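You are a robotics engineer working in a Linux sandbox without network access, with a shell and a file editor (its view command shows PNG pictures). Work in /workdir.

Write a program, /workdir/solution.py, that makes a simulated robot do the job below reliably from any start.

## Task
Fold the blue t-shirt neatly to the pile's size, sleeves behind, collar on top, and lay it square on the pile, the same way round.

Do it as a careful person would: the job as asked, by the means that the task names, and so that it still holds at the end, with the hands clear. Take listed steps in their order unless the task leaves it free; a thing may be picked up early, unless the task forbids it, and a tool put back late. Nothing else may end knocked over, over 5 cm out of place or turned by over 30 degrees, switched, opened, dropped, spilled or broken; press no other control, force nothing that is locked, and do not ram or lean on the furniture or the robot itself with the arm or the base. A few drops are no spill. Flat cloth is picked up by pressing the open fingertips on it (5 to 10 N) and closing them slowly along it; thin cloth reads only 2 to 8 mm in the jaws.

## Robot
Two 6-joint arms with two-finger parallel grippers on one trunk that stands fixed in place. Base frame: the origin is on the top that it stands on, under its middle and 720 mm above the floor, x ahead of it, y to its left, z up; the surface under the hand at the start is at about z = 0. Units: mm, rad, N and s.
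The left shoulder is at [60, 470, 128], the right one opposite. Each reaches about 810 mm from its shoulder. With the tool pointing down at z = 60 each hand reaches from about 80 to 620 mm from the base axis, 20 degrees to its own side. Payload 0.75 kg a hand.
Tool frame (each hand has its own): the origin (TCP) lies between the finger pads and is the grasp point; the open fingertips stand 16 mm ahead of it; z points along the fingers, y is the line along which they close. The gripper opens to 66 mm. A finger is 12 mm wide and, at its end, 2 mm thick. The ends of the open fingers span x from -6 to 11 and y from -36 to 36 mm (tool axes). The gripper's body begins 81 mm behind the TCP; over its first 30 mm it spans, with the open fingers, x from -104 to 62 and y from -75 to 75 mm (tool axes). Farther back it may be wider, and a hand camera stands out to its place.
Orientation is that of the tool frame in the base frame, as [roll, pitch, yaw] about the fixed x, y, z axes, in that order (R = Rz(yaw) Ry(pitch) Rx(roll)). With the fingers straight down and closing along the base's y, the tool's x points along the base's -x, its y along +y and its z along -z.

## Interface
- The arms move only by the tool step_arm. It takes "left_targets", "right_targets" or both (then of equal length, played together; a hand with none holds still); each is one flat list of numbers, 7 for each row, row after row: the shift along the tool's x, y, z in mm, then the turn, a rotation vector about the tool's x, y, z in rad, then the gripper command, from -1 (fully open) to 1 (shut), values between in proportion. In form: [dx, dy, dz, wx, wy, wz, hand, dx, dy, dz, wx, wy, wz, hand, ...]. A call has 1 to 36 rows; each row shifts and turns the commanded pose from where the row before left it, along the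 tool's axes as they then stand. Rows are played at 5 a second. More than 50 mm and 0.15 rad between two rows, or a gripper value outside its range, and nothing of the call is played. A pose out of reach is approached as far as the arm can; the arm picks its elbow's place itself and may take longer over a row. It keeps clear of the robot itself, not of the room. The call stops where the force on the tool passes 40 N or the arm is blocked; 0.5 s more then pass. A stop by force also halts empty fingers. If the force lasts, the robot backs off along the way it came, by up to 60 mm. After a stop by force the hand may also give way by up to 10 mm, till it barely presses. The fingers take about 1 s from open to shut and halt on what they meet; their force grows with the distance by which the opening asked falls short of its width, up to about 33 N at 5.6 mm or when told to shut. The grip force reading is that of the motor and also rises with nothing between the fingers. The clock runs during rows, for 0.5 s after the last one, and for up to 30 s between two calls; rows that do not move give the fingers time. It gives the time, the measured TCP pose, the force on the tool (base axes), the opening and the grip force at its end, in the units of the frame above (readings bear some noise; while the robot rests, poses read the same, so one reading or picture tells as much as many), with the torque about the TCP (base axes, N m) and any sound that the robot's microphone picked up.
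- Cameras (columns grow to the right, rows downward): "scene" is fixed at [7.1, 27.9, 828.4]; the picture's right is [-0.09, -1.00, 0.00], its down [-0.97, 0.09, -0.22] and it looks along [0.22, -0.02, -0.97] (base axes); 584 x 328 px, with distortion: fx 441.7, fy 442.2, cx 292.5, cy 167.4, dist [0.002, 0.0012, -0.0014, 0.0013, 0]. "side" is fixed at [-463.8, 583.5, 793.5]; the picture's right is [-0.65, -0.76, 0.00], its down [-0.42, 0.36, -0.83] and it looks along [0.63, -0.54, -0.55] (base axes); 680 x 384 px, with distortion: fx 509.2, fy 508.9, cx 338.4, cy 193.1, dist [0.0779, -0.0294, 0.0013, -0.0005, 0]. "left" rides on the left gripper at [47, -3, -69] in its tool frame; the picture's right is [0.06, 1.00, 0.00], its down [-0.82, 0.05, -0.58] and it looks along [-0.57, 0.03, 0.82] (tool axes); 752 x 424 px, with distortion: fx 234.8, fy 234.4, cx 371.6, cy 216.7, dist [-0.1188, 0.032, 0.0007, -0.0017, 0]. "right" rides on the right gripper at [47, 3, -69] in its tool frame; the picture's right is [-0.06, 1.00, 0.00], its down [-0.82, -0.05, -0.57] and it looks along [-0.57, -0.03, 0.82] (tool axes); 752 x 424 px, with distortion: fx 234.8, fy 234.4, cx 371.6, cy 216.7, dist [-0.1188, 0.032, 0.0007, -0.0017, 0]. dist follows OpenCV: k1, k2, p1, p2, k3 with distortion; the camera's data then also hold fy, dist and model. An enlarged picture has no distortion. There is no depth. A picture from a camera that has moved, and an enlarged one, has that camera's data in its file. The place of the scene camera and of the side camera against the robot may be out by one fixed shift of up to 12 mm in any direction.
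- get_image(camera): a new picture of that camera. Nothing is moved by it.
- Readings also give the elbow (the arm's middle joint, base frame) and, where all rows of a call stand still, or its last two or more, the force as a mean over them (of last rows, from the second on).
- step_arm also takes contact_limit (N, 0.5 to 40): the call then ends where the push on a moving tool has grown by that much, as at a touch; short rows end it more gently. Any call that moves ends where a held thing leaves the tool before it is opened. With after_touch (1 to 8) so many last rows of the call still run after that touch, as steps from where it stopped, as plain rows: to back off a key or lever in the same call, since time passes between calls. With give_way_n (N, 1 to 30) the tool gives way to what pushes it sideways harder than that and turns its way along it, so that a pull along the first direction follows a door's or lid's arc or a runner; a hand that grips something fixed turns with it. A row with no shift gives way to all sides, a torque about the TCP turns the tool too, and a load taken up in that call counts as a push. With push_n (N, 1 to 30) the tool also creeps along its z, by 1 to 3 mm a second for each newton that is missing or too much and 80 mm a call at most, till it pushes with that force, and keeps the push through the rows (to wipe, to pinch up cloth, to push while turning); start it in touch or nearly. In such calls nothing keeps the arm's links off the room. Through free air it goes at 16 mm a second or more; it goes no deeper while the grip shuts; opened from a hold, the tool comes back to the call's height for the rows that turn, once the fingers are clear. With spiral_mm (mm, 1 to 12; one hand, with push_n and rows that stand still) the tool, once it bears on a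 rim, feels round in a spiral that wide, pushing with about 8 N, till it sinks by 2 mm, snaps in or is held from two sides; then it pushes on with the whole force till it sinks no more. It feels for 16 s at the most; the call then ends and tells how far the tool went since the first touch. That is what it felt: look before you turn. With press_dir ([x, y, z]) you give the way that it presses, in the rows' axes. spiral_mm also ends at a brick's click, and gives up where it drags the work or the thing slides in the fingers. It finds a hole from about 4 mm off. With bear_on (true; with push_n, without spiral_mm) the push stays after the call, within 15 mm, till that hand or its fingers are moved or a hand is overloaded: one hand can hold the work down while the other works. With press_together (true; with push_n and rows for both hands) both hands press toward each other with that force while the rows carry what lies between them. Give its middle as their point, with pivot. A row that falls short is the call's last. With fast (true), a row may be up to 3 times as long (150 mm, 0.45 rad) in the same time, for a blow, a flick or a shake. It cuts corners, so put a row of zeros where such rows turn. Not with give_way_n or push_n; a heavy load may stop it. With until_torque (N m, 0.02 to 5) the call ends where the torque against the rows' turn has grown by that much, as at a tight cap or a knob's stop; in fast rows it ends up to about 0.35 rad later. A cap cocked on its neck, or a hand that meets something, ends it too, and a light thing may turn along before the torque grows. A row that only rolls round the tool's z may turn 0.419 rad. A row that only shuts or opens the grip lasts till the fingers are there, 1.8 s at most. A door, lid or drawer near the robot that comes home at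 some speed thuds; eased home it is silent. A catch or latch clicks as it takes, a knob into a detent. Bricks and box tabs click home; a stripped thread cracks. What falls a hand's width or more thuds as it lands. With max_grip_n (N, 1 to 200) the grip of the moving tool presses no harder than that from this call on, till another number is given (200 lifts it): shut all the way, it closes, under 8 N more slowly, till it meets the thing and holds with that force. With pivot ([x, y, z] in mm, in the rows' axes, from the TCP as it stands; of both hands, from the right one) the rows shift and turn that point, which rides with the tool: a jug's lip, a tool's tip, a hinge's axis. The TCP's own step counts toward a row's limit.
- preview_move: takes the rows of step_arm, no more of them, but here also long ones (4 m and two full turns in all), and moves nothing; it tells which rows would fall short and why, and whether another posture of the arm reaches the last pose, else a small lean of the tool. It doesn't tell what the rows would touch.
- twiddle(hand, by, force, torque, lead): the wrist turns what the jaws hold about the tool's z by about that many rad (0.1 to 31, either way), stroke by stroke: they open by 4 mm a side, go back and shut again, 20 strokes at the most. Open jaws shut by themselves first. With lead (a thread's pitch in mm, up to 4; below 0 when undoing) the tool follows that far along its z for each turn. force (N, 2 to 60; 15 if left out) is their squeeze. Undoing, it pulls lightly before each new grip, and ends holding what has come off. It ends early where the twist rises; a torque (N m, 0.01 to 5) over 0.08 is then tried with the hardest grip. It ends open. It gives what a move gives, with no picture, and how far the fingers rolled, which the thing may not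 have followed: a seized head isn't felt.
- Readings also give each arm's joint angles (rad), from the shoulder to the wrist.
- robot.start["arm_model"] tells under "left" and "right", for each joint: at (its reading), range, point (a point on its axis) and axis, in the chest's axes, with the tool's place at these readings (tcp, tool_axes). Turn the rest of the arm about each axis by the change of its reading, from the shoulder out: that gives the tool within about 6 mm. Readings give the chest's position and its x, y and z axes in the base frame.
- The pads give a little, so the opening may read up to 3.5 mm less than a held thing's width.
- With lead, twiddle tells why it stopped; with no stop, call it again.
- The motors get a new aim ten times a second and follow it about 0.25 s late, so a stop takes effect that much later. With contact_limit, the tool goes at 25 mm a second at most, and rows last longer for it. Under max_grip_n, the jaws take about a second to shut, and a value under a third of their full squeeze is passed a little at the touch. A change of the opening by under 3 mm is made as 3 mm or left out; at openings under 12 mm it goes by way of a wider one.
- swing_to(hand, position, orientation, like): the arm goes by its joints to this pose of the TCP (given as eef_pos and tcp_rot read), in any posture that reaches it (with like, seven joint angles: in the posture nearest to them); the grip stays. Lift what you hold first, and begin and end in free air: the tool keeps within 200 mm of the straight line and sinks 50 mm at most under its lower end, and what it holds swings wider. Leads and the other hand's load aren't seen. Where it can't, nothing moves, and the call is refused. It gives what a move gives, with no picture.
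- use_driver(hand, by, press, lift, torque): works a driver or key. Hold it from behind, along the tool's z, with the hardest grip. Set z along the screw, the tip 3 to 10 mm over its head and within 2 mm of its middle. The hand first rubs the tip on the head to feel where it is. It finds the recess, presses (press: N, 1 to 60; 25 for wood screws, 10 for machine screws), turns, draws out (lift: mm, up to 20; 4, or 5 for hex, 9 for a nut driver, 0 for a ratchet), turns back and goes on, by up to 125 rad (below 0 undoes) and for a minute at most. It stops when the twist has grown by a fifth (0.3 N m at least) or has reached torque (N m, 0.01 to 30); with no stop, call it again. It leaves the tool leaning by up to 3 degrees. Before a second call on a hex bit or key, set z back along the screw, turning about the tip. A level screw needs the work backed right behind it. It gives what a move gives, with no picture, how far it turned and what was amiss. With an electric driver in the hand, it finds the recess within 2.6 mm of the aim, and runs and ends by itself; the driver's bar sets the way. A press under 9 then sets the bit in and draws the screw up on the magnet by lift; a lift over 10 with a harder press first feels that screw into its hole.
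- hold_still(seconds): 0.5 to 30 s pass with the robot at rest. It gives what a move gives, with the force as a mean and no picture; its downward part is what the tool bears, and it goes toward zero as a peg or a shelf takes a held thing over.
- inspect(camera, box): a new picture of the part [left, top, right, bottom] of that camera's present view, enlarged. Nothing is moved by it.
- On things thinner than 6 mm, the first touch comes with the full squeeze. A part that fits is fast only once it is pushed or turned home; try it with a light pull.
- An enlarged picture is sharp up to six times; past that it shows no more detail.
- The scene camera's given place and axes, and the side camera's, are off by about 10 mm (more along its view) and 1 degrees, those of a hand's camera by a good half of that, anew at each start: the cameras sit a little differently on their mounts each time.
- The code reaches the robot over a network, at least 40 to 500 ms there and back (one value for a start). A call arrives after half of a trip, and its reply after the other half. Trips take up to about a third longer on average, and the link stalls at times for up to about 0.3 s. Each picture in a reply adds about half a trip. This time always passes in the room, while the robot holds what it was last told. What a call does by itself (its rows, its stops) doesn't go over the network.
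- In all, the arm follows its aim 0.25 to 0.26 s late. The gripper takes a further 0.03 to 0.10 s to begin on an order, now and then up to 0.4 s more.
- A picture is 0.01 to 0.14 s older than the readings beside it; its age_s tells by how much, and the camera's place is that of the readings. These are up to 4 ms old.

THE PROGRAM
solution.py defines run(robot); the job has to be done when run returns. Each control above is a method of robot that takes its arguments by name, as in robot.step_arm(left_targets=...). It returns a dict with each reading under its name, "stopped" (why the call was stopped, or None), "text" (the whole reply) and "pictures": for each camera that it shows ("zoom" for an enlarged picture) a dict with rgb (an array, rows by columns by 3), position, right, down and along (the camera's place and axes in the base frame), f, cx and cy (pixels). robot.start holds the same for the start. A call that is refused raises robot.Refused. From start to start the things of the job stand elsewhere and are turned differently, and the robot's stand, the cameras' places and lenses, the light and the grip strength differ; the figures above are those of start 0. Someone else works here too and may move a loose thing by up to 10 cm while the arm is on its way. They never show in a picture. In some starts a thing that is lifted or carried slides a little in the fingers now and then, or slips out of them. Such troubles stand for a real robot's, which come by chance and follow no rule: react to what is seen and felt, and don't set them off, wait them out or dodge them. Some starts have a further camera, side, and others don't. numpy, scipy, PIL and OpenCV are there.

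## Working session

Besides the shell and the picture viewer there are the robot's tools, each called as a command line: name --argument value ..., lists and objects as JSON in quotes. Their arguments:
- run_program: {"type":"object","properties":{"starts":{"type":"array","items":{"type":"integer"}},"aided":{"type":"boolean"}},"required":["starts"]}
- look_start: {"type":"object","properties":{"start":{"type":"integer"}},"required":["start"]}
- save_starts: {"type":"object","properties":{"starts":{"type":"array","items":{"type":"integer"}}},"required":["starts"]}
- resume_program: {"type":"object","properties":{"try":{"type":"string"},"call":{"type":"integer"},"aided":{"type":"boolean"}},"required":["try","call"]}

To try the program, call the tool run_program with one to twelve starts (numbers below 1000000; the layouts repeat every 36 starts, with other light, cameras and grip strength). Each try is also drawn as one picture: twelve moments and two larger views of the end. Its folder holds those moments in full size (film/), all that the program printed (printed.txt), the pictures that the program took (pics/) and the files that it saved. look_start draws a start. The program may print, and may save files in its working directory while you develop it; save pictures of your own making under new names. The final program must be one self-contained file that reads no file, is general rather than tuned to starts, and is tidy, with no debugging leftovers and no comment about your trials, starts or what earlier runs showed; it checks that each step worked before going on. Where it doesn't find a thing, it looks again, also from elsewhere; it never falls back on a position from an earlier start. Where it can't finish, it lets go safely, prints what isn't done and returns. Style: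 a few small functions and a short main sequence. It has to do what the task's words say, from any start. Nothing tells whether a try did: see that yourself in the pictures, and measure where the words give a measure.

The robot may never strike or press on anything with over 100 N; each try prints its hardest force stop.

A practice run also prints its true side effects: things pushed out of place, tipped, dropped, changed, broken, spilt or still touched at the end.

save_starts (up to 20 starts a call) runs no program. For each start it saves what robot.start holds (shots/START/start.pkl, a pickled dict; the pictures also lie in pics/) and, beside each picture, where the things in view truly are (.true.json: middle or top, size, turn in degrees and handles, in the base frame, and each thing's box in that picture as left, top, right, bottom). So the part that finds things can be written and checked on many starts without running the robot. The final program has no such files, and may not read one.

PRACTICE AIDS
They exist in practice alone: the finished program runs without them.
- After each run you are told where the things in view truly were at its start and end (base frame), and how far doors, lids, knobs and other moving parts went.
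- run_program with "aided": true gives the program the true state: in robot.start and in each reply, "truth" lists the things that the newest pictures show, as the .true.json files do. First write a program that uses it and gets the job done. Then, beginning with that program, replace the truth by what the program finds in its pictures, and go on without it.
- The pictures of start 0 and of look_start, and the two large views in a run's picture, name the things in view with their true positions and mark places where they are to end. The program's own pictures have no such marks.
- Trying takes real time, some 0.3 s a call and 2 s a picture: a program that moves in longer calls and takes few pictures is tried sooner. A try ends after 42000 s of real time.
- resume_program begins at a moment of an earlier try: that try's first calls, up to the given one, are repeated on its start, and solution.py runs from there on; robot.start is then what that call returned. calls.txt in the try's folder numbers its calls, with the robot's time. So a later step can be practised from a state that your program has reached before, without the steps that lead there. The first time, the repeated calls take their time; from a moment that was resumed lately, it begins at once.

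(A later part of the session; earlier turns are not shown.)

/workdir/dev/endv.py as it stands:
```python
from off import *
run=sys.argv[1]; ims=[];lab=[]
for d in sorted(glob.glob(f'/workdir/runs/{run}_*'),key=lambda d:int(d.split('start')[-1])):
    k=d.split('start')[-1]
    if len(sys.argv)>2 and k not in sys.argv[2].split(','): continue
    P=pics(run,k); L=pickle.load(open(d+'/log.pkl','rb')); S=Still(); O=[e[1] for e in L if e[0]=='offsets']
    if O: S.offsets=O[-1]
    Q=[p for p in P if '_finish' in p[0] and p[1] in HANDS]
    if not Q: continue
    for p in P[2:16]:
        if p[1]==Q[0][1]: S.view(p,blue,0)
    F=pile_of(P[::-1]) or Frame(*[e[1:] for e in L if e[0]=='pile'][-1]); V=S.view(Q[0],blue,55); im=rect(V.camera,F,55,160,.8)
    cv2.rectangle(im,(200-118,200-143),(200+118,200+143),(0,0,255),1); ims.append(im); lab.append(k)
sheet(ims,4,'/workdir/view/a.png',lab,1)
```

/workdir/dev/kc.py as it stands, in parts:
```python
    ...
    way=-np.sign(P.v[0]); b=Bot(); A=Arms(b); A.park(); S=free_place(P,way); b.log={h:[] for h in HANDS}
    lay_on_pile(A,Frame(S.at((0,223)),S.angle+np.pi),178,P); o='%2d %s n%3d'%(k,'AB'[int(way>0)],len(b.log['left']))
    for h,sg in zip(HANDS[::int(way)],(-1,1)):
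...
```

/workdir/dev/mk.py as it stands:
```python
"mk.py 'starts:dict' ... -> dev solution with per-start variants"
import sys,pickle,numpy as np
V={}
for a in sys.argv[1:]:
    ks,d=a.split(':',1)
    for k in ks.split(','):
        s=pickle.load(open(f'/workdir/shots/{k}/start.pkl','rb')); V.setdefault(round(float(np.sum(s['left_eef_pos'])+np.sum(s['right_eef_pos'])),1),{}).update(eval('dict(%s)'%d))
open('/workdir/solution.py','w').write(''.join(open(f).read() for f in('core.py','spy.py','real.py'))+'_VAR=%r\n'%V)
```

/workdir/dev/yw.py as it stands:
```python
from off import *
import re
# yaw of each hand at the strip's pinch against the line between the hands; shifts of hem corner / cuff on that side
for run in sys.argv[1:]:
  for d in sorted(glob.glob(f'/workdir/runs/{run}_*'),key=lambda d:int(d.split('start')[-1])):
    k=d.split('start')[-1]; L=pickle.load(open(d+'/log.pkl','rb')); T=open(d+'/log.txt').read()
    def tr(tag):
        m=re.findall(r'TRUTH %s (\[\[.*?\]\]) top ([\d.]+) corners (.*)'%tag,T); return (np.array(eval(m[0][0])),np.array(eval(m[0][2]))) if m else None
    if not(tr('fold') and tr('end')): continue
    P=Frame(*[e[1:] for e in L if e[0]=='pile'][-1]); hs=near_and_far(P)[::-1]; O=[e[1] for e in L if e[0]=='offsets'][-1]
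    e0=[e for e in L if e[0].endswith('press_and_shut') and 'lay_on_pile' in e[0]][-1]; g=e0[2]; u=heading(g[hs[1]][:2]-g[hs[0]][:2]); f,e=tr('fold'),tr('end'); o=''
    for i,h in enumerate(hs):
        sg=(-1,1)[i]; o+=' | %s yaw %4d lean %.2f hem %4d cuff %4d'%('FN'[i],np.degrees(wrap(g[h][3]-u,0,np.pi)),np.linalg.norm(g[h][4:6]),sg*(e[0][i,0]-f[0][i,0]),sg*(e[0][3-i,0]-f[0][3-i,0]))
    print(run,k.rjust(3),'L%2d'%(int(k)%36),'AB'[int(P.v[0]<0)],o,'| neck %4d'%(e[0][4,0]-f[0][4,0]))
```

```bash
cd /workdir/dev; python3 kc.py core_v11.py > /tmp/k11.txt; sed -i 's/,178,P); o=/,178,P,way); o=/' kc.py; python3 kc.py core.py > /tmp/k12.txt; paste -d'\n' /tmp/k11.txt /tmp/k12.txt | grep -E "^ ?(5|18|20|23|29|33|1|25|31) " ; cp core.py core_v12.py; python3 mk.py; python3 fake.py 5 >/dev/null 2>&1; grep -c . /tmp/log.txt; grep "Not done\|CRASH\|WARN" /tmp/log.txt
```

```text
 1 A n 86 | pitch 1.08 roll -0.24  0.53 d 0.06 yaw d 0.18 r 133 far 596 lean 0.47 0.52 | pitch 0.36 roll -1.02  0.77 d 0.19 yaw d 0.05 r 197 far 596 lean 1.05 1.11 | miss 0
 1 A n 87 | pitch 1.08 roll -0.24  0.53 d 0.05 yaw d 0.18 r 138 far 596 lean 0.47 0.52 | pitch 0.37 roll -1.02  0.84 d 0.21 yaw d 0.05 r 197 far 595 lean 1.05 1.11 | miss 0
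 5 B n 97 | pitch 0.98 roll -0.88  0.62 d 0.15 yaw d 0.24 r  44 far 596 lean 0.70 0.79 | pitch 0.38 roll -1.08  0.94 d 0.26 yaw d 0.08 r 194 far 596 lean 0.91 1.07 | miss 0
 5 B n 98 | pitch 1.00 roll -0.81  0.62 d 0.19 yaw d 0.31 r  42 far 596 lean 0.70 0.76 | pitch 0.43 roll -1.09  0.94 d 0.25 yaw d 0.08 r 194 far 596 lean 0.97 1.14 | miss 0
18 B n 85 | pitch 0.54 roll -0.61  0.63 d 0.15 yaw d 0.18 r 123 far 596 lean 0.70 0.76 | pitch 0.81 roll  0.23  1.12 d 0.08 yaw d 0.08 r 194 far 595 lean 1.03 1.10 | miss 0
18 B n 87 | pitch 0.57 roll -0.64  0.62 d 0.14 yaw d 0.18 r 117 far 596 lean 0.71 0.76 | pitch 0.76 roll  0.23  1.11 d 0.08 yaw d 0.07 r 194 far 595 lean 1.05 1.09 | miss 0
20 B n 88 | pitch 0.89 roll -0.42  0.48 d 0.14 yaw d 0.29 r  67 far 596 lean 0.46 0.52 | pitch 0.33 roll  0.23  1.02 d 0.27 yaw d 0.07 r 196 far 596 lean 1.05 1.10 | miss 0
20 B n 88 | pitch 0.90 roll -0.44  0.48 d 0.17 yaw d 0.34 r  57 far 596 lean 0.46 0.52 | pitch 0.31 roll  0.19  1.03 d 0.28 yaw d 0.07 r 196 far 596 lean 1.04 1.10 | miss 0
23 A n 79 | pitch 0.75 roll -0.65  0.34 d 0.09 yaw d 0.18 r 103 far 567 lean 0.46 0.52 | pitch 0.39 roll -1.05 -0.26 d 0.16 yaw d 0.05 r 198 far 596 lean 1.05 1.15 | miss 0
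23 A n 79 | pitch 0.73 roll -0.68  0.35 d 0.10 yaw d 0.17 r 111 far 567 lean 0.46 0.52 | pitch 0.37 roll -1.04 -0.26 d 0.13 yaw d 0.05 r 198 far 596 lean 1.03 1.12 | miss 0
25 A n 87 | pitch 0.96 roll -0.26  0.52 d 0.05 yaw d 0.17 r 114 far 572 lean 0.46 0.51 | pitch 0.48 roll -1.02  1.00 d 0.25 yaw d 0.06 r 198 far 596 lean 1.05 1.10 | miss 0
25 A n 87 | pitch 0.96 roll -0.26  0.52 d 0.05 yaw d 0.17 r 119 far 572 lean 0.47 0.51 | pitch 0.48 roll -1.03  1.03 d 0.26 yaw d 0.06 r 198 far 596 lean 1.05 1.10 | miss 0
29 B n 87 | pitch 0.79 roll -0.43  0.48 d 0.11 yaw d 0.21 r  91 far 596 lean 0.46 0.52 | pitch 0.26 roll  0.06  1.07 d 0.35 yaw d 0.07 r 196 far 596 lean 1.04 1.11 | miss 0
29 B n 88 | pitch 0.82 roll -0.39  0.48 d 0.12 yaw d 0.23 r  83 far 596 lean 0.47 0.52 | pitch 0.28 roll  0.03  1.07 d 0.33 yaw d 0.05 r 196 far 596 lean 1.05 1.10 | miss 0
31 B n 87 | pitch 0.82 roll -0.33  0.45 d 0.10 yaw d 0.19 r  99 far 596 lean 0.46 0.52 | pitch 0.30 roll -0.06  0.98 d 0.31 yaw d 0.09 r 195 far 590 lean 1.02 1.11 | miss 0
31 B n 89 | pitch 0.84 roll -0.36  0.45 d 0.11 yaw d 0.21 r  91 far 596 lean 0.47 0.52 | pitch 0.30 roll -0.18  0.98 d 0.25 yaw d 0.09 r 195 far 592 lean 0.99 1.10 | miss 0
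33 B n 97 | pitch 0.88 roll -0.47  0.45 d 0.16 yaw d 0.31 r  62 far 596 lean 0.47 0.52 | pitch 0.46 roll -0.99  0.97 d 0.25 yaw d 0.08 r 196 far 595 lean 0.78 1.01 | miss 0
33 B n 97 | pitch 0.90 roll -0.46  0.45 d 0.17 yaw d 0.36 r  52 far 596 lean 0.47 0.52 | pitch 0.49 roll -1.01  0.98 d 0.25 yaw d 0.08 r 196 far 595 lean 0.78 1.09 | miss 0
288
Not done: the shirt does not lie within 25 mm of the pile's size and edges
WARN take.home_in/polel:-37 take.pinch/polel:-42 take.pinch.press_and_shut/polel:-42 spread/polel:-36 lay_collar/baser:-11 lay_on_pile/basel:-65 lay_on_pile/poler:-20
```

run_program --starts '[222,223,224,227,230,238,243,246,251,236,249,221]' --aided true

```text
start 222: the program ran to its end; ended at 223 s after 142 calls; force stops 0; side effects: none; picture: runs/036_start222/film.png
truly, at the start (base frame, mm): blue t-shirt middle [249.0, 71.0, 25.0], its own corners (two of the hem, then the upper outer ends) [[211.0, 84.0, 2.0], [254.0, 37.0, 38.0], [274.0, -36.0, 18.0], [194.0, 174.0, 1.0]], the middle of its top edge [371.0, 23.0, 5.0], 23% lying open; folded t-shirt middle [192.0, -247.0, 31.0], turned -81.0 degrees; folded t-shirt middle [203.0, -236.0, 10.0], turned -84.0 degrees
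truly, at the end (base frame, mm): blue t-shirt middle [177.0, -240.0, 60.0], its own corners (two of the hem, then the upper outer ends) [[245.0, -186.0, 61.0], [219.0, -246.0, 53.0], [228.0, -190.0, 67.0], [247.0, -260.0, 43.0]], the middle of its top edge [292.0, -198.0, 43.0], 26% lying open; folded t-shirt middle [192.0, -247.0, 31.0], turned -81.0 degrees; folded t-shirt middle [203.0, -236.0, 10.0], turned -84.0 degrees

start 223: the program ran to its end; ended at 202 s after 139 calls; force stops 0; side effects: none; picture: runs/036_start223/film.png
truly, at the start (base frame, mm): blue t-shirt middle [247.0, 34.0, 25.0], its own corners (two of the hem, then the upper outer ends) [[206.0, 35.0, 2.0], [260.0, 2.0, 39.0], [302.0, -60.0, 18.0], [164.0, 117.0, 1.0]], the middle of its top edge [377.0, 22.0, 5.0], 22% lying open; folded t-shirt middle [250.0, -295.0, 31.0], turned -67.0 degrees; folded t-shirt middle [257.0, -288.0, 10.0], turned -69.0 degrees
truly, at the end (base frame, mm): blue t-shirt middle [240.0, -305.0, 59.0], its own corners (two of the hem, then the upper outer ends) [[288.0, -251.0, 48.0], [294.0, -305.0, 48.0], [321.0, -289.0, 67.0], [294.0, -294.0, 54.0]], the middle of its top edge [354.0, -258.0, 50.0], 27% lying open; folded t-shirt middle [250.0, -295.0, 31.0], turned -67.0 degrees; folded t-shirt middle [257.0, -288.0, 10.0], turned -69.0 degrees

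start 224: the program ran to its end; ended at 191 s after 139 calls; force stops 0; side effects: none; picture: runs/036_start224/film.png
truly, at the start (base frame, mm): blue t-shirt middle [259.0, 81.0, 25.0], its own corners (two of the hem, then the upper outer ends) [[220.0, 91.0, 2.0], [266.0, 47.0, 39.0], [295.0, -22.0, 18.0], [194.0, 179.0, 1.0]], the middle of its top edge [385.0, 43.0, 5.0], 23% lying open; folded t-shirt middle [224.0, -260.0, 31.0], turned -60.0 degrees; folded t-shirt middle [229.0, -255.0, 10.0], turned -62.0 degrees
truly, at the end (base frame, mm): blue t-shirt middle [217.0, -270.0, 58.0], its own corners (two of the hem, then the upper outer ends) [[255.0, -215.0, 47.0], [286.0, -278.0, 51.0], [283.0, -224.0, 54.0], [268.0, -235.0, 42.0]], the middle of its top edge [329.0, -215.0, 43.0], 29% lying open; folded t-shirt middle [224.0, -260.0, 31.0], turned -60.0 degrees; folded t-shirt middle [229.0, -255.0, 10.0], turned -62.0 degrees

start 227: the program ran to its end; ended at 226 s after 139 calls; force stops 0; side effects: none; picture: runs/036_start227/film.png
truly, at the start (base frame, mm): blue t-shirt middle [199.0, -123.0, 25.0], its own corners (two of the hem, then the upper outer ends) [[228.0, -151.0, 2.0], [210.0, -90.0, 39.0], [221.0, -16.0, 18.0], [205.0, -240.0, 1.0]], the middle of its top edge [110.0, -26.0, 5.0], 23% lying open; folded t-shirt middle [127.0, 233.0, 31.0], turned 117.0 degrees
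truly, at the end (base frame, mm): blue t-shirt middle [138.0, 236.0, 56.0], its own corners (two of the hem, then the upper outer ends) [[101.0, 172.0, 49.0], [61.0, 250.0, 56.0], [80.0, 226.0, 49.0], [79.0, 211.0, 67.0]], the middle of its top edge [33.0, 174.0, 43.0], 32% lying open; folded t-shirt middle [127.0, 233.0, 31.0], turned 117.0 degrees; folded t-shirt middle [121.0, 228.0, 10.0], turned 115.0 degrees

start 230: the program ran to its end; ended at 203 s after 137 calls; force stops 0; side effects: none; picture: runs/036_start230/film.png
truly, at the start (base frame, mm): blue t-shirt middle [200.0, 67.0, 25.0], its own corners (two of the hem, then the upper outer ends) [[171.0, 96.0, 2.0], [188.0, 34.0, 38.0], [176.0, -40.0, 18.0], [196.0, 184.0, 1.0]], the middle of its top edge [287.0, -31.0, 5.0], 22% lying open; folded t-shirt middle [169.0, -223.0, 31.0], turned -71.0 degrees; folded t-shirt middle [178.0, -213.0, 10.0], turned -73.0 degrees
truly, at the end (base frame, mm): blue t-shirt middle [169.0, -218.0, 56.0], its own corners (two of the hem, then the upper outer ends) [[214.0, -150.0, 45.0], [239.0, -258.0, 54.0], [219.0, -170.0, 60.0], [236.0, -206.0, 45.0]], the middle of its top edge [281.0, -181.0, 30.0], 31% lying open; folded t-shirt middle [168.0, -224.0, 31.0], turned -71.0 degrees; folded t-shirt middle [178.0, -213.0, 10.0], turned -73.0 degrees

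start 238: the program ran to its end; ended at 204 s after 142 calls; force stops 0; side effects: none; picture: runs/036_start238/film.png
truly, at the start (base frame, mm): blue t-shirt middle [285.0, 8.0, 25.0], its own corners (two of the hem, then the upper outer ends) [[245.0, 18.0, 2.0], [291.0, -27.0, 39.0], [317.0, -97.0, 18.0], [223.0, 107.0, 1.0]], the middle of its top edge [409.0, -34.0, 5.0], 23% lying open; folded t-shirt middle [179.0, -224.0, 31.0], turned -77.0 degrees; folded t-shirt middle [189.0, -212.0, 10.0], turned -80.0 degrees
truly, at the end (base frame, mm): blue t-shirt middle [169.0, -231.0, 57.0], its own corners (two of the hem, then the upper outer ends) [[226.0, -172.0, 50.0], [235.0, -297.0, 54.0], [251.0, -248.0, 50.0], [221.0, -228.0, 57.0]], the middle of its top edge [288.0, -193.0, 43.0], 31% lying open; folded t-shirt middle [179.0, -224.0, 31.0], turned -77.0 degrees; folded t-shirt middle [189.0, -212.0, 10.0], turned -80.0 degrees

start 243: the program ran to its end; ended at 213 s after 143 calls; force stops 0; side effects: none; picture: runs/036_start243/film.png
truly, at the start (base frame, mm): blue t-shirt middle [226.0, -88.0, 25.0], its own corners (two of the hem, then the upper outer ends) [[255.0, -116.0, 2.0], [237.0, -55.0, 38.0], [248.0, 19.0, 18.0], [231.0, -205.0, 1.0]], the middle of its top edge [137.0, 9.0, 5.0], 23% lying open; folded t-shirt middle [260.0, 229.0, 31.0], turned 103.0 degrees; folded t-shirt middle [250.0, 216.0, 10.0], turned 100.0 degrees
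truly, at the end (base frame, mm): blue t-shirt middle [275.0, 218.0, 52.0], its own corners (two of the hem, then the upper outer ends) [[235.0, 129.0, 49.0], [209.0, 247.0, 51.0], [193.0, 241.0, 43.0], [208.0, 199.0, 45.0]], the middle of its top edge [148.0, 194.0, 41.0], 34% lying open; folded t-shirt middle [250.0, 216.0, 10.0], turned 100.0 degrees

start 246: the program ran to its end; ended at 204 s after 141 calls; force stops 0; side effects: none; picture: runs/036_start246/film.png
truly, at the start (base frame, mm): blue t-shirt middle [230.0, -38.0, 25.0], its own corners (two of the hem, then the upper outer ends) [[263.0, -61.0, 2.0], [236.0, -4.0, 39.0], [237.0, 72.0, 18.0], [253.0, -152.0, 1.0]], the middle of its top edge [129.0, 45.0, 5.0], 23% lying open; folded t-shirt middle [220.0, 252.0, 31.0], turned 63.0 degrees; folded t-shirt middle [211.0, 248.0, 10.0], turned 61.0 degrees
truly, at the end (base frame, mm): blue t-shirt middle [237.0, 258.0, 56.0], its own corners (two of the hem, then the upper outer ends) [[150.0, 232.0, 48.0], [196.0, 323.0, 47.0], [180.0, 321.0, 43.0], [172.0, 282.0, 43.0]], the middle of its top edge [138.0, 325.0, 44.0], 32% lying open; folded t-shirt middle [220.0, 252.0, 31.0], turned 63.0 degrees; folded t-shirt middle [211.0, 248.0, 10.0], turned 61.0 degrees

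start 251: the program ran to its end; ended at 193 s after 139 calls; force stops 0; side effects: none; picture: runs/036_start251/film.png
truly, at the start (base frame, mm): blue t-shirt middle [240.0, 9.0, 25.0], its own corners (two of the hem, then the upper outer ends) [[200.0, 16.0, 2.0], [250.0, -25.0, 39.0], [282.0, -92.0, 18.0], [170.0, 102.0, 1.0]], the middle of its top edge [368.0, -21.0, 5.0], 23% lying open; folded t-shirt middle [228.0, -244.0, 31.0], turned -60.0 degrees; folded t-shirt middle [233.0, -239.0, 10.0], turned -63.0 degrees
truly, at the end (base frame, mm): blue t-shirt middle [219.0, -246.0, 56.0], its own corners (two of the hem, then the upper outer ends) [[264.0, -187.0, 49.0], [310.0, -272.0, 57.0], [280.0, -216.0, 58.0], [278.0, -225.0, 43.0]], the middle of its top edge [320.0, -179.0, 43.0], 30% lying open; folded t-shirt middle [228.0, -244.0, 31.0], turned -60.0 degrees; folded t-shirt middle [233.0, -239.0, 10.0], turned -63.0 degrees

start 236: the program ran to its end; ended at 199 s after 139 calls; force stops 0; side effects: none; picture: runs/036_start236/film.png
truly, at the start (base frame, mm): blue t-shirt middle [230.0, -15.0, 25.0], its own corners (two of the hem, then the upper outer ends) [[266.0, -33.0, 2.0], [231.0, 20.0, 39.0], [221.0, 94.0, 18.0], [269.0, -125.0, 1.0]], the middle of its top edge [117.0, 52.0, 5.0], 23% lying open; folded t-shirt middle [230.0, 285.0, 31.0], turned 103.0 degrees; folded t-shirt middle [220.0, 273.0, 10.0], turned 101.0 degrees
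truly, at the end (base frame, mm): blue t-shirt middle [248.0, 288.0, 58.0], its own corners (two of the hem, then the upper outer ends) [[186.0, 240.0, 51.0], [191.0, 307.0, 56.0], [195.0, 289.0, 51.0], [169.0, 296.0, 58.0]], the middle of its top edge [137.0, 247.0, 43.0], 28% lying open; folded t-shirt middle [230.0, 285.0, 31.0], turned 103.0 degrees; folded t-shirt middle [220.0, 273.0, 10.0], turned 101.0 degrees

start 249: the program ran to its end; ended at 197 s after 140 calls; force stops 0; side effects: none; picture: runs/036_start249/film.png
truly, at the start (base frame, mm): blue t-shirt middle [159.0, -124.0, 25.0], its own corners (two of the hem, then the upper outer ends) [[199.0, -128.0, 2.0], [148.0, -90.0, 38.0], [113.0, -26.0, 16.0], [234.0, -213.0, 1.0]], the middle of its top edge [30.0, -100.0, 5.0], 22% lying open
truly, at the end (base frame, mm): blue t-shirt middle [87.0, 214.0, 57.0], its own corners (two of the hem, then the upper outer ends) [[11.0, 223.0, 50.0], [62.0, 271.0, 49.0], [89.0, 296.0, 43.0], [29.0, 268.0, 44.0]], the middle of its top edge [-19.0, 279.0, 43.0], 31% lying open; folded t-shirt middle [81.0, 218.0, 31.0], turned 62.0 degrees; folded t-shirt middle [72.0, 215.0, 10.0], turned 59.0 degrees

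start 221: the program ran to its end; ended at 217 s after 140 calls; force stops 0; side effects: none; picture: runs/036_start221/film.png
truly, at the start (base frame, mm): blue t-shirt middle [161.0, -160.0, 25.0], its own corners (two of the hem, then the upper outer ends) [[201.0, -168.0, 2.0], [153.0, -126.0, 39.0], [122.0, -58.0, 18.0], [229.0, -255.0, 1.0]], the middle of its top edge [34.0, -127.0, 5.0], 23% lying open; folded t-shirt middle [140.0, 219.0, 31.0], turned 62.0 degrees; folded t-shirt middle [132.0, 216.0, 10.0], turned 59.0 degrees
truly, at the end (base frame, mm): blue t-shirt middle [148.0, 212.0, 57.0], its own corners (two of the hem, then the upper outer ends) [[71.0, 212.0, 49.0], [126.0, 275.0, 49.0], [95.0, 233.0, 52.0], [92.0, 260.0, 43.0]], the middle of its top edge [38.0, 280.0, 42.0], 30% lying open; folded t-shirt middle [140.0, 219.0, 31.0], turned 62.0 degrees; folded t-shirt middle [132.0, 216.0, 10.0], turned 59.0 degrees
```

```bash
cd /workdir/dev; grep "Not done\|CRASH" ../runs/036_*/log.txt; python3 pk.py 036; python3 nk.py 036; python3 yw.py 036; grep -H "TRUTH end" ../runs/036_*/log.txt | awk 'NR%2==1' | cut -d_ -f2-; python3 endv.py 036
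```

```text
../runs/036_start224/log.txt:Not done: the shirt does not lie within 25 mm of the pile's size and edges
../runs/036_start230/log.txt:Not done: an arm fell short of its goal
../runs/036_start243/log.txt:Not done: the shirt does not lie within 25 mm of the pile's size and edges
../runs/036_start246/log.txt:Not done: the shirt does not lie within 25 mm of the pile's size and edges
036 221 B strip [174, 168, 172] widths [179 182 190 201 200 195] extent [108  93] 201 ends [113 116] 229
036 222 A strip [181, 173, 183] widths [153 160 167 165 165 165] extent [96 77] 173 ends [114 113] 227
036 223 A strip [184, 167, 178] widths [158 169 178 183 183 184] extent [86 98] 184 ends [119  97] 216
036 224 A strip [180, 169, 172] widths [ 0 47  0  0  0  0] extent [47  0] 47 ends [0 0] 0
036 227 B strip [193, 193, 192] widths [183 192 199 203 204 197] extent [106  98] 204 ends [115 108] 223
036 230 A strip [185, 181, 195] widths [182 184 194 201 203 201] extent [102 101] 203 ends [104 110] 214
036 236 B strip [184, 169, 189] widths [168 178 192 189 179 154] extent [105  90] 195 ends [132  88] 220
036 238 A strip [188, 178, 176] widths [173 193 208 206 201 191] extent [ 94 116] 210 ends [110 111] 221
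036 243 B strip [189, 185, 188] widths [200 199 205 221 202 177] extent [126  97] 223 ends [105 121] 226
036 246 B strip [188, 198, 190] widths [188 201 211 228 228 225] extent [ 94 134] 228 ends [108 110] 218
036 249 B strip [181, 173, 183] widths [183 186 193 203 207 206] extent [110  97] 207 ends [108 120] 228
036 251 A strip [188, 181, 180] widths [179 186 192 200 199 194] extent [ 99 101] 200 ends [111 110] 221
036 221 B dl  0.10  0.20 dz  -7 hands u   6   0 yaw  -1 stretch   3 | neck  -4 >   6 foldend u  -6 yaw  -3 | v neck 119 fold -108 tips -88
036 222 A dl  0.18  0.19 dz  -1 hands u -11   2 yaw   1 stretch   9 | neck   2 > -33 foldend u   3 yaw   3 | v neck 106 fold -109 tips -86
036 223 A dl  0.17  0.19 dz   4 hands u  -4   1 yaw  -4 stretch   5 | neck   8 >   7 foldend u   8 yaw  -2 | v neck 110 fold -104 tips -95
036 224 A dl  0.20  0.18 dz   2 hands u  -8   0 yaw   1 stretch   7 | neck   1 >  14 foldend u  -6 yaw  -4 | v neck 113 fold -107 tips -87
036 227 B dl  0.22  0.18 dz  -5 hands u   5   6 yaw   0 stretch   5 | neck  -4 > -10 foldend u  -2 yaw   2 | v neck 111 fold -108 tips -90
036 230 A dl  0.18  0.19 dz   0 hands u -12   1 yaw  -3 stretch   9 | neck   4 >  -4 foldend u   1 yaw   2 | v neck 121 fold -91 tips -74
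036 236 B dl  0.19  0.20 dz  -4 hands u   6  -2 yaw  -3 stretch   9 | neck  -3 > -16 foldend u   2 yaw  -2 | v neck  99 fold -108 tips -99
036 238 A dl  0.18  0.18 dz   4 hands u  -3   2 yaw  -1 stretch  13 | neck  -6 >  -6 foldend u   5 yaw  -1 | v neck 113 fold -112 tips -87
036 243 B dl  0.18  0.20 dz   0 hands u  -2 -10 yaw  -3 stretch   1 | neck -13 >  -9 foldend u -18 yaw   3 | v neck 117 fold -110 tips -81
036 246 B dl  0.35  0.19 dz   2 hands u   8   7 yaw  -1 stretch   7 | neck   4 >  28 foldend u   4 yaw  -2 | v neck 106 fold -105 tips -81
036 249 B dl  0.02  0.20 dz   0 hands u   3  -4 yaw  -3 stretch   4 | neck -13 >   7 foldend u   0 yaw  -4 | v neck 117 fold -107 tips -84
036 251 A dl  0.18  0.18 dz   6 hands u  -5   4 yaw   0 stretch   8 | neck   1 > -10 foldend u   1 yaw   0 | v neck 112 fold -108 tips -88
B [   0.     0.2    0.2   -2.7    4.9   -0.7   -2.3    5.5   -5.5    1.    -3.5   -1.1  111.5 -107.8  -87.7] 
 sd [ 0.   0.1  0.   3.8  3.5  6.1  1.4  2.6  6.  14.7  7.5  2.9  7.1  1.5  6.5]
A [   1.     0.2    0.2    2.7   -7.8    2.    -1.     9.1    1.7   -5.3    2.1   -0.4  112.5 -105.2  -86.7] 
 sd [ 0.   0.   0.   2.8  3.4  1.5  2.4  2.3  4.2 14.8  4.3  2.9  4.5  6.8  6.3]
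const,A,dlf,dln,dz,u,neck0 [  11.4  -31.7  -82.1 -447.     2.7    0.4    1.6] +- [ 10.6  26.1  74.3 600.2   1.2   1.1   1. ] res 11.058548129174888
036 221 L 5 B  | F yaw    0 lean 0.89 hem    5 cuff    6 | N yaw   -3 lean 0.31 hem    4 cuff   63 | neck   10
036 222 L 6 A  | F yaw    0 lean 0.89 hem   28 cuff   47 | N yaw    0 lean 0.31 hem  -43 cuff  -22 | neck  -35
036 223 L 7 A  | F yaw    0 lean 0.89 hem   19 cuff   46 | N yaw    0 lean 0.31 hem  -33 cuff   79 | neck   -1
036 224 L 8 A  | F yaw    0 lean 0.89 hem   10 cuff   72 | N yaw    0 lean 0.31 hem   -9 cuff   42 | neck   13
036 227 L11 B  | F yaw   -3 lean 0.84 hem    1 cuff   35 | N yaw    0 lean 0.33 hem    2 cuff   64 | neck   -6
036 230 L14 A  | F yaw    0 lean 0.89 hem   30 cuff   53 | N yaw    0 lean 0.31 hem  -20 cuff   16 | neck   -8
036 236 L20 B  | F yaw    0 lean 0.89 hem   11 cuff   30 | N yaw    0 lean 0.31 hem  -39 cuff   62 | neck  -13
036 238 L22 A  | F yaw    0 lean 0.89 hem   22 cuff   65 | N yaw    0 lean 0.31 hem   17 cuff   48 | neck    0
036 243 L27 B  | F yaw    0 lean 0.89 hem   25 cuff   39 | N yaw    0 lean 0.31 hem   23 cuff   96 | neck    4
036 246 L30 B  | F yaw    0 lean 0.88 hem   -1 cuff   27 | N yaw    0 lean 0.31 hem   33 cuff   92 | neck   24
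036 249 L33 B  | F yaw    0 lean 0.89 hem  -17 cuff   29 | N yaw    0 lean 0.31 hem   13 cuff  137 | neck   20
036 251 L35 A  | F yaw    0 lean 0.89 hem   11 cuff   51 | N yaw    0 lean 0.31 hem    7 cuff   38 | neck  -11
start221/log.txt:  TRUTH end [[-39, 58, 49], [43, 39, 49], [-9, 46, 52], [14, 62, 43], [6, 119, 42]] top 83.0 corners [[78, -113], [75, 108], [-101, 100], [-91, -104]]
start222/log.txt:  TRUTH end [[-52, 62, 61], [3, 27, 53], [-51, 44, 67], [21, 52, 43], [-33, 106, 43]] top 88.0 corners [[-70, -114], [76, -104], [63, 111], [-84, 111]]
start223/log.txt:  TRUTH end [[-26, 52, 48], [26, 37, 48], [22, 68, 67], [16, 41, 54], [7, 110, 50]] top 84.0 corners [[-71, -101], [87, -108], [89, 102], [-94, 86]]
start224/log.txt:  TRUTH end [[-23, 49, 47], [47, 45, 51], [-2, 69, 54], [0, 51, 42], [14, 113, 43]] top 80.0 corners [[-89, -100], [77, -114], [107, 93], [-75, 112]]
start227/log.txt:  TRUTH end [[-43, 51, 49], [45, 51, 56], [15, 45, 49], [2, 53, 67], [-10, 111, 43]] top 79.0 corners [[-99, -112], [95, -104], [94, 105], [-107, 95]]
start230/log.txt:  TRUTH end [[-55, 68, 45], [55, 56, 54], [-34, 66, 60], [5, 70, 45], [-4, 121, 30]] top 80.0 corners [[-93, -95], [95, -87], [94, 116], [-101, 114]]
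start236/log.txt:  TRUTH end [[-34, 53, 51], [30, 33, 56], [12, 33, 51], [24, 57, 58], [-16, 99, 43]] top 83.0 corners [[-86, -105], [91, -112], [61, 101], [-108, 77]]
start238/log.txt:  TRUTH end [[-40, 57, 50], [84, 38, 54], [40, 65, 50], [13, 40, 57], [-6, 113, 43]] top 82.0 corners [[-79, -110], [89, -114], [108, 87], [-86, 110]]
start243/log.txt:  TRUTH end [[-92, 47, 49], [29, 46, 51], [27, 63, 43], [-18, 57, 45], [-9, 117, 41]] top 84.0 corners [[-119, -116], [82, -104], [86, 98], [-118, 95]]
start246/log.txt:  TRUTH end [[-50, 53, 48], [52, 54, 47], [43, 67, 43], [5, 56, 43], [28, 106, 44]] top 80.0 corners [[96, -109], [120, 79], [-98, 80], [-88, -101]]
start249/log.txt:  TRUTH end [[-28, 64, 50], [38, 42, 49], [73, 30, 43], [20, 69, 44], [7, 117, 43]] top 82.0 corners [[89, -114], [99, 96], [-107, 96], [-90, -100]]
start251/log.txt:  TRUTH end [[-31, 60, 49], [65, 57, 57], [2, 59, 58], [9, 53, 43], [-10, 112, 43]] top 78.0 corners [[-88, -108], [91, -108], [78, 110], [-99, 105]]
```

View /workdir/view/a.png

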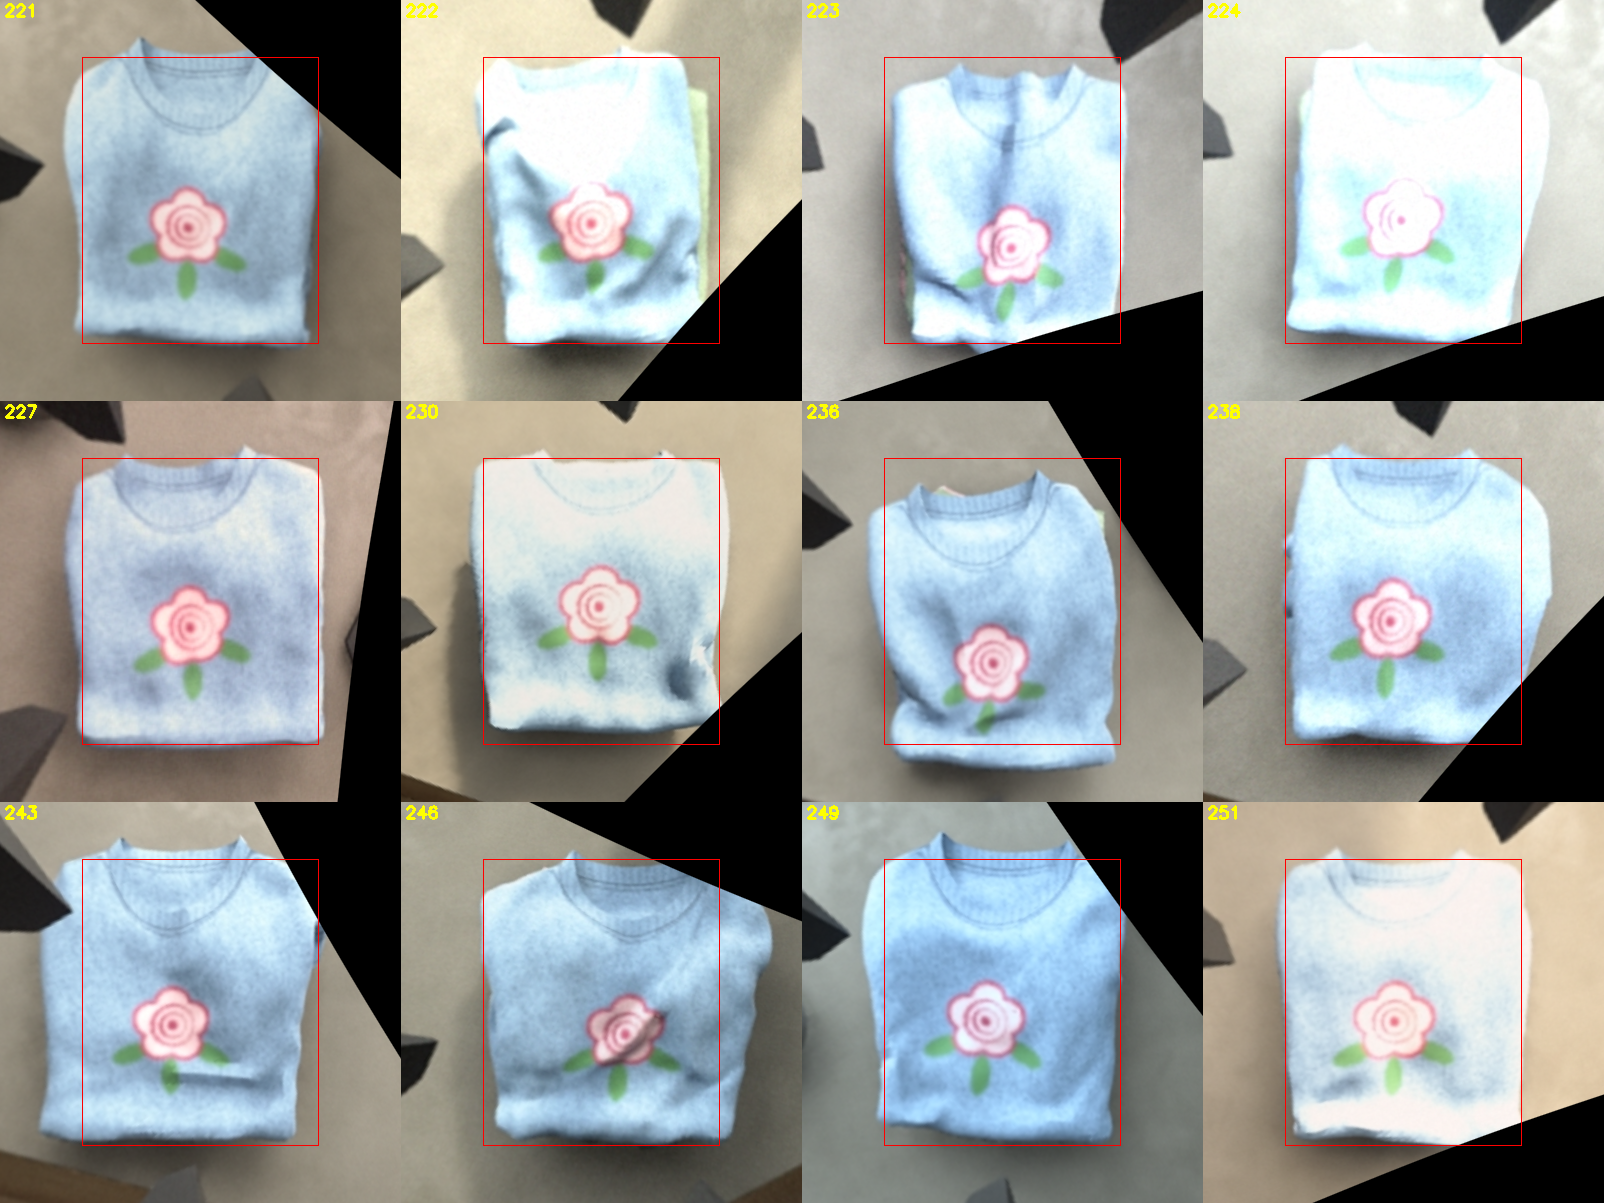

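```bash
cd /workdir/dev; grep -A60 "lay_on_pile" ../runs/036_start230/log.txt | cut -c1-260 | head -70; cat yw.py
```

```text
115 lay_on_pile.take_strip wall 2 clock 163.9 
    l cmd [316. 133.  66.] off [ 0.4 -0.7  1.2] rot [ 0.1 -0.1 -0. ] tilt 51 cross -2 F [2.7, -1.7, 4.4] w 66.1 gf 0
    r cmd [233.  84.  73.] off [-1.3  1.6  5.3] rot [ 0.  -0.4  0.3] tilt 18 cross 0 F [1.4, 3.9, 5.6] w 66.1 gf 0
116 lay_on_pile.take_strip.pinch wall 1 clock 165.2 
    l cmd [316. 134.  28.] off [ 1.3 -1.   5.8] rot [-0.4 -0.5 -0.3] tilt 50 cross -2 F [2.9, -1.8, 4.3] w 61.9 gf 0
    r cmd [232.  83.  35.] off [-2.1  1.3  6.7] rot [ 0.4 -0.1  0.2] tilt 18 cross 1 F [-1.0, 3.3, 5.4] w 61.9 gf 0
117 lay_on_pile.take_strip.pinch wall 8 clock 166.7 
    l cmd [315. 134.  11.] off [ 0.5 -0.7  5.2] rot [-0.3 -0.3 -0.4] tilt 51 cross -2 F [3.0, -1.0, 4.3] w 61.9 gf 0
    r cmd [232.  83.  15.] off [1.9 1.3 6.4] rot [ 0.4  0.1 -0.3] tilt 18 cross 1 F [1.2, 3.4, 4.4] w 61.9 gf 0
118 lay_on_pile.take_strip.pinch.press_and_shut wall 67 clock 170.4 
    l cmd [315. 134.  11.] off [-0.  -4.2  0.6] rot [-1.7  0.3  0.7] tilt 52 cross -1 F [-0.5, 1.2, 13.5] w 6.5 gf 18
    r cmd [232.  83.  15.] off [4.8 2.3 3.9] rot [ 1.5 -1.1 -0.2] tilt 19 cross 1 F [2.2, 6.9, 11.7] w 6.5 gf 16
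HOLDS {'left': (np.float64(-43.33077964999767), 0.89), 'right': (np.float64(42.759554910049644), 0.31)}
119 lay_on_pile wall 118 clock 176.9 
    l cmd [ 286. -118.  292.] off [-3.   3.1 -9.3] rot [0.6 0.4 0.1] tilt 64 cross 1 F [-3.7, 13.1, -3.9] w 6.1 gf 17
    r cmd [ 336. -204.  296.] off [ -6.5  -4.  -12.1] rot [ 0.2  0.4 -0.4] tilt 31 cross 0 F [-10.8, -4.2, -8.2] w 6.1 gf 14
120 lay_on_pile wall 20 clock 178.4 
    l cmd [ 282. -117.  262.] off [1.3 3.3 6.7] rot [-0.5 -0.3  0.2] tilt 65 cross 1 F [-0.3, 0.0, 2.8] w 6.1 gf 17
    r cmd [ 330. -206.  276.] off [ 1.9 -1.8  0.2] rot [ 0.3  0.7 -0.6] tilt 31 cross -0 F [9.3, 5.9, 6.0] w 6.1 gf 14
121 lay_on_pile wall 16 clock 179.6 
    l cmd [ 270. -122.  249.] off [1.1 3.6 6.9] rot [-0.2 -0.1  0.5] tilt 64 cross 1 F [1.7, -3.7, 5.7] w 6.1 gf 17
    r cmd [ 318. -210.  263.] off [ 3.  -0.5 -4. ] rot [ 0.2  0.9 -0.6] tilt 31 cross -0 F [12.1, 6.7, 4.7] w 6.1 gf 14
122 lay_on_pile wall 21 clock 181.1 
    l cmd [ 215. -146.  224.] off [-0.7  3.9  0.1] rot [ 0.2 -0.4 -0.1] tilt 64 cross 2 F [0.6, 13.4, -1.2] w 6.1 gf 17
    r cmd [ 264. -233.  230.] off [ 1.3 -2.1 -1.1] rot [ 0.4  0.5 -0.6] tilt 31 cross -0 F [9.5, 6.8, 4.1] w 6.1 gf 14
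123 lay_on_pile wall 36 clock 183.1 
    l cmd [ 121. -184.  131.] off [-0.3  3.3 -0.2] rot [ 0.3 -0.5 -0.1] tilt 58 cross 2 F [1.3, 15.4, 0.4] w 6.1 gf 16
    r cmd [ 171. -270.  134.] off [0.4 0.5 1.4] rot [ 0.6  0.1 -0.3] tilt 27 cross -1 F [7.9, 4.7, 2.2] w 6.1 gf 14
124 lay_on_pile wall 29 clock 184.4 
    l cmd [  69. -205.   88.] off [5.9 2.9 2.9] rot [-0.2 -1.3  0.2] tilt 52 cross 1 F [3.0, 17.6, 0.3] w 6.1 gf 17
    r cmd [ 117. -291.   90.] off [1.4 1.1 1.1] rot [ 0.9 -0.  -0.5] tilt 22 cross -1 F [5.6, 5.6, 3.1] w 6.1 gf 14
125 lay_on_pile wall 20 clock 185.3 
    l cmd [  55. -211.   76.] off [20.1  8.7 14.3] rot [-1.6 -5.2  1.8] tilt 52 cross 1 F [1.6, 10.7, 2.9] w 6.1 gf 17
    r cmd [ 102. -298.   78.] off [10.2  5.1  7.9] rot [-1.4 -1.1 -0.6] tilt 22 cross -1 F [4.9, 5.9, 2.5] w 6.1 gf 14
126 lay_on_pile.let_go.set_jaws wall 19 clock 186.2 
    l cmd [  55. -211.   76.] off [19.8  8.4 14.4] rot [-1.7 -5.2  1.7] tilt 52 cross 0 F [0.2, 9.7, 3.2] w 6.1 gf 17
    r cmd [ 102. -298.   78.] off [9.8 5.4 2.6] rot [-0.9 -1.  -0.6] tilt 22 cross -1 F [0.0, 0.5, 6.7] w 6.1 gf 14
127 lay_on_pile.let_go wall 24 clock 187.6 
    l cmd [  42. -216.  160.] off [ 33.7  12.9 -68. ] rot [ 1.7 -4.2  1.8] tilt 53 cross 0 F [-0.5, 2.4, 4.1] w 30.0 gf 0
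    r cmd [  88. -301.  144.] off [  5.5  -0.8 -43.3] rot [-0.9  0.5  0.1] tilt 23 cross 0 F [-0.6, 1.7, -8.0] w 30.0 gf 0
Not done: an arm fell short of its goal
128 park.rise wall 19 clock 188.8 
    l cmd [  78. -203.  193.] off [ -1.7  -0.5 -23.1] rot [ 1.9 -0.2 -0.6] tilt 53 cross 1 F [0.3, 0.1, -6.8] w 30.0 gf 0
    r cmd [  94. -300.  175.] off [ 0.   0.4 -1.7] rot [ 0.1 -0.2  0.4] tilt 24 cross -0 F [-0.3, 2.4, -7.0] w 30.0 gf 0
129 park wall 6 clock 192.3 
    l cmd [220. 374. 320.] off [-1.5  1.2 -2.3] rot [-0.7  0.7  0.1] tilt 13 cross 0 F [-4.3, 1.7, -9.1] w 66.1 gf 0
    r cmd [ 219. -367.  322.] off [-1.   0.1 -2.4] rot [ 0.2  0.7 -0.3] tilt 14 cross 0 F [-4.6, -0.5, -10.6] w 65.7 gf 0
FINISH
  TRUTH end [[-55, 68, 45], [55, 56, 54], [-34, 66, 60], [5, 70, 45], [-4, 121, 30]] top 80.0 corners [[-93, -95], [95, -87], [94, 116], [-101, 114]]
132 _finish.look_at_pile wall 1 clock 194.5 
    r cmd [ 182. -189.  297.] off [ 0.1 -2.8 -2. ] rot [-0.5 -0.2 -0.1] tilt 10 cross 0 F [-4.4, -9.5, -8.3] w 65.7 gf 0
  TRUTH end [[-55, 68, 45], [55, 56, 54], [-34, 66, 60], [5, 70, 45], [-4, 121, 30]] top 80.0 corners [[-93, -95], [95, -87], [94, 116], [-101, 114]]
134 _finish.park wall 1 clock 196.4 
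    r cmd [ 216. -368.  319.] off [2.3 0.2 0.8] rot [ 0.1 -0.4 -0.3] tilt 14 cross -0 F [7.7, 2.6, 5.8] w 65.7 gf 0
135 _finish.look_at_pile wall 2 clock 199.7 
    l cmd [ 144. -108.  175.] off [-0.5  6.6 -7.6] rot [ 1.6 -0.4 -0.1] tilt 42 cross 2 F [-1.7, 13.4, -1.5] w 66.1 gf 0
137 _finish.park wall 2 clock 203.4 
    l cmd [218. 375. 322.] off [ 0.8  2.  -6.5] rot [-0.9  0.9  0.2] tilt 13 cross 0 F [-1.5, -0.3, -7.7] w 66.1 gf 0
WARN spread/basel:-42 lay_on_pile/hands:-16 lay_on_pile/polel:-20 lay_on_pile/baser:-18 lay_on_pile.let_go.set_jaws/baser:-18 lay_on_pile.let_go/baser:-22 park.rise/polel:-11 park.rise/baser:-22 park/baser:-24
total wall 1608
from off import *
import re
# yaw of each hand at the strip's pinch against the line between the hands; shifts of hem corner / cuff on that side
for run in sys.argv[1:]:
  for d in sorted(glob.glob(f'/workdir/runs/{run}_*'),key=lambda d:int(d.split('start')[-1])):
    k=d.split('start')[-1]; L=pickle.load(open(d+'/log.pkl','rb')); T=open(d+'/log.txt').read()
    def tr(tag):
        m=re.findall(r'TRUTH %s (\[\[.*?\]\]) top ([\d.]+) corners (.*)'%tag,T); return (np.array(eval(m[0][0])),np.array(eval(m[0][2]))) if m else None
    if not(tr('fold') and tr('end')): continue
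    P=Frame(*[e[1:] for e in L if e[0]=='pile'][-1]); hs=near_and_far(P)[::-1]; O=[e[1] for e in L if e[0]=='offsets'][-1]
    e0=[e for e in L if e[0].endswith('press_and_shut') and 'lay_on_pile' in e[0]][-1]; g=e0[2]; u=heading(g[hs[1]][:2]-g[hs[0]][:2]); f,e=tr('fold'),tr('end'); o=''
    for i,h in enumerate(hs):
        sg=(-1,1)[i]; o+=' | %s yaw %4d lean %.2f hem %4d cuff %4d'%('FN'[i],np.degrees(wrap(g[h][3]-u,0,np.pi)),np.linalg.norm(g[h][4:6]),sg*(e[0][i,0]-f[0][i,0]),sg*(e[0][3-i,0]-f[0][3-i,0]))
    print(run,k.rjust(3),'L%2d'%(int(k)%36),'AB'[int(P.v[0]<0)],o,'| neck %4d'%(e[0][4,0]-f[0][4,0]))
```

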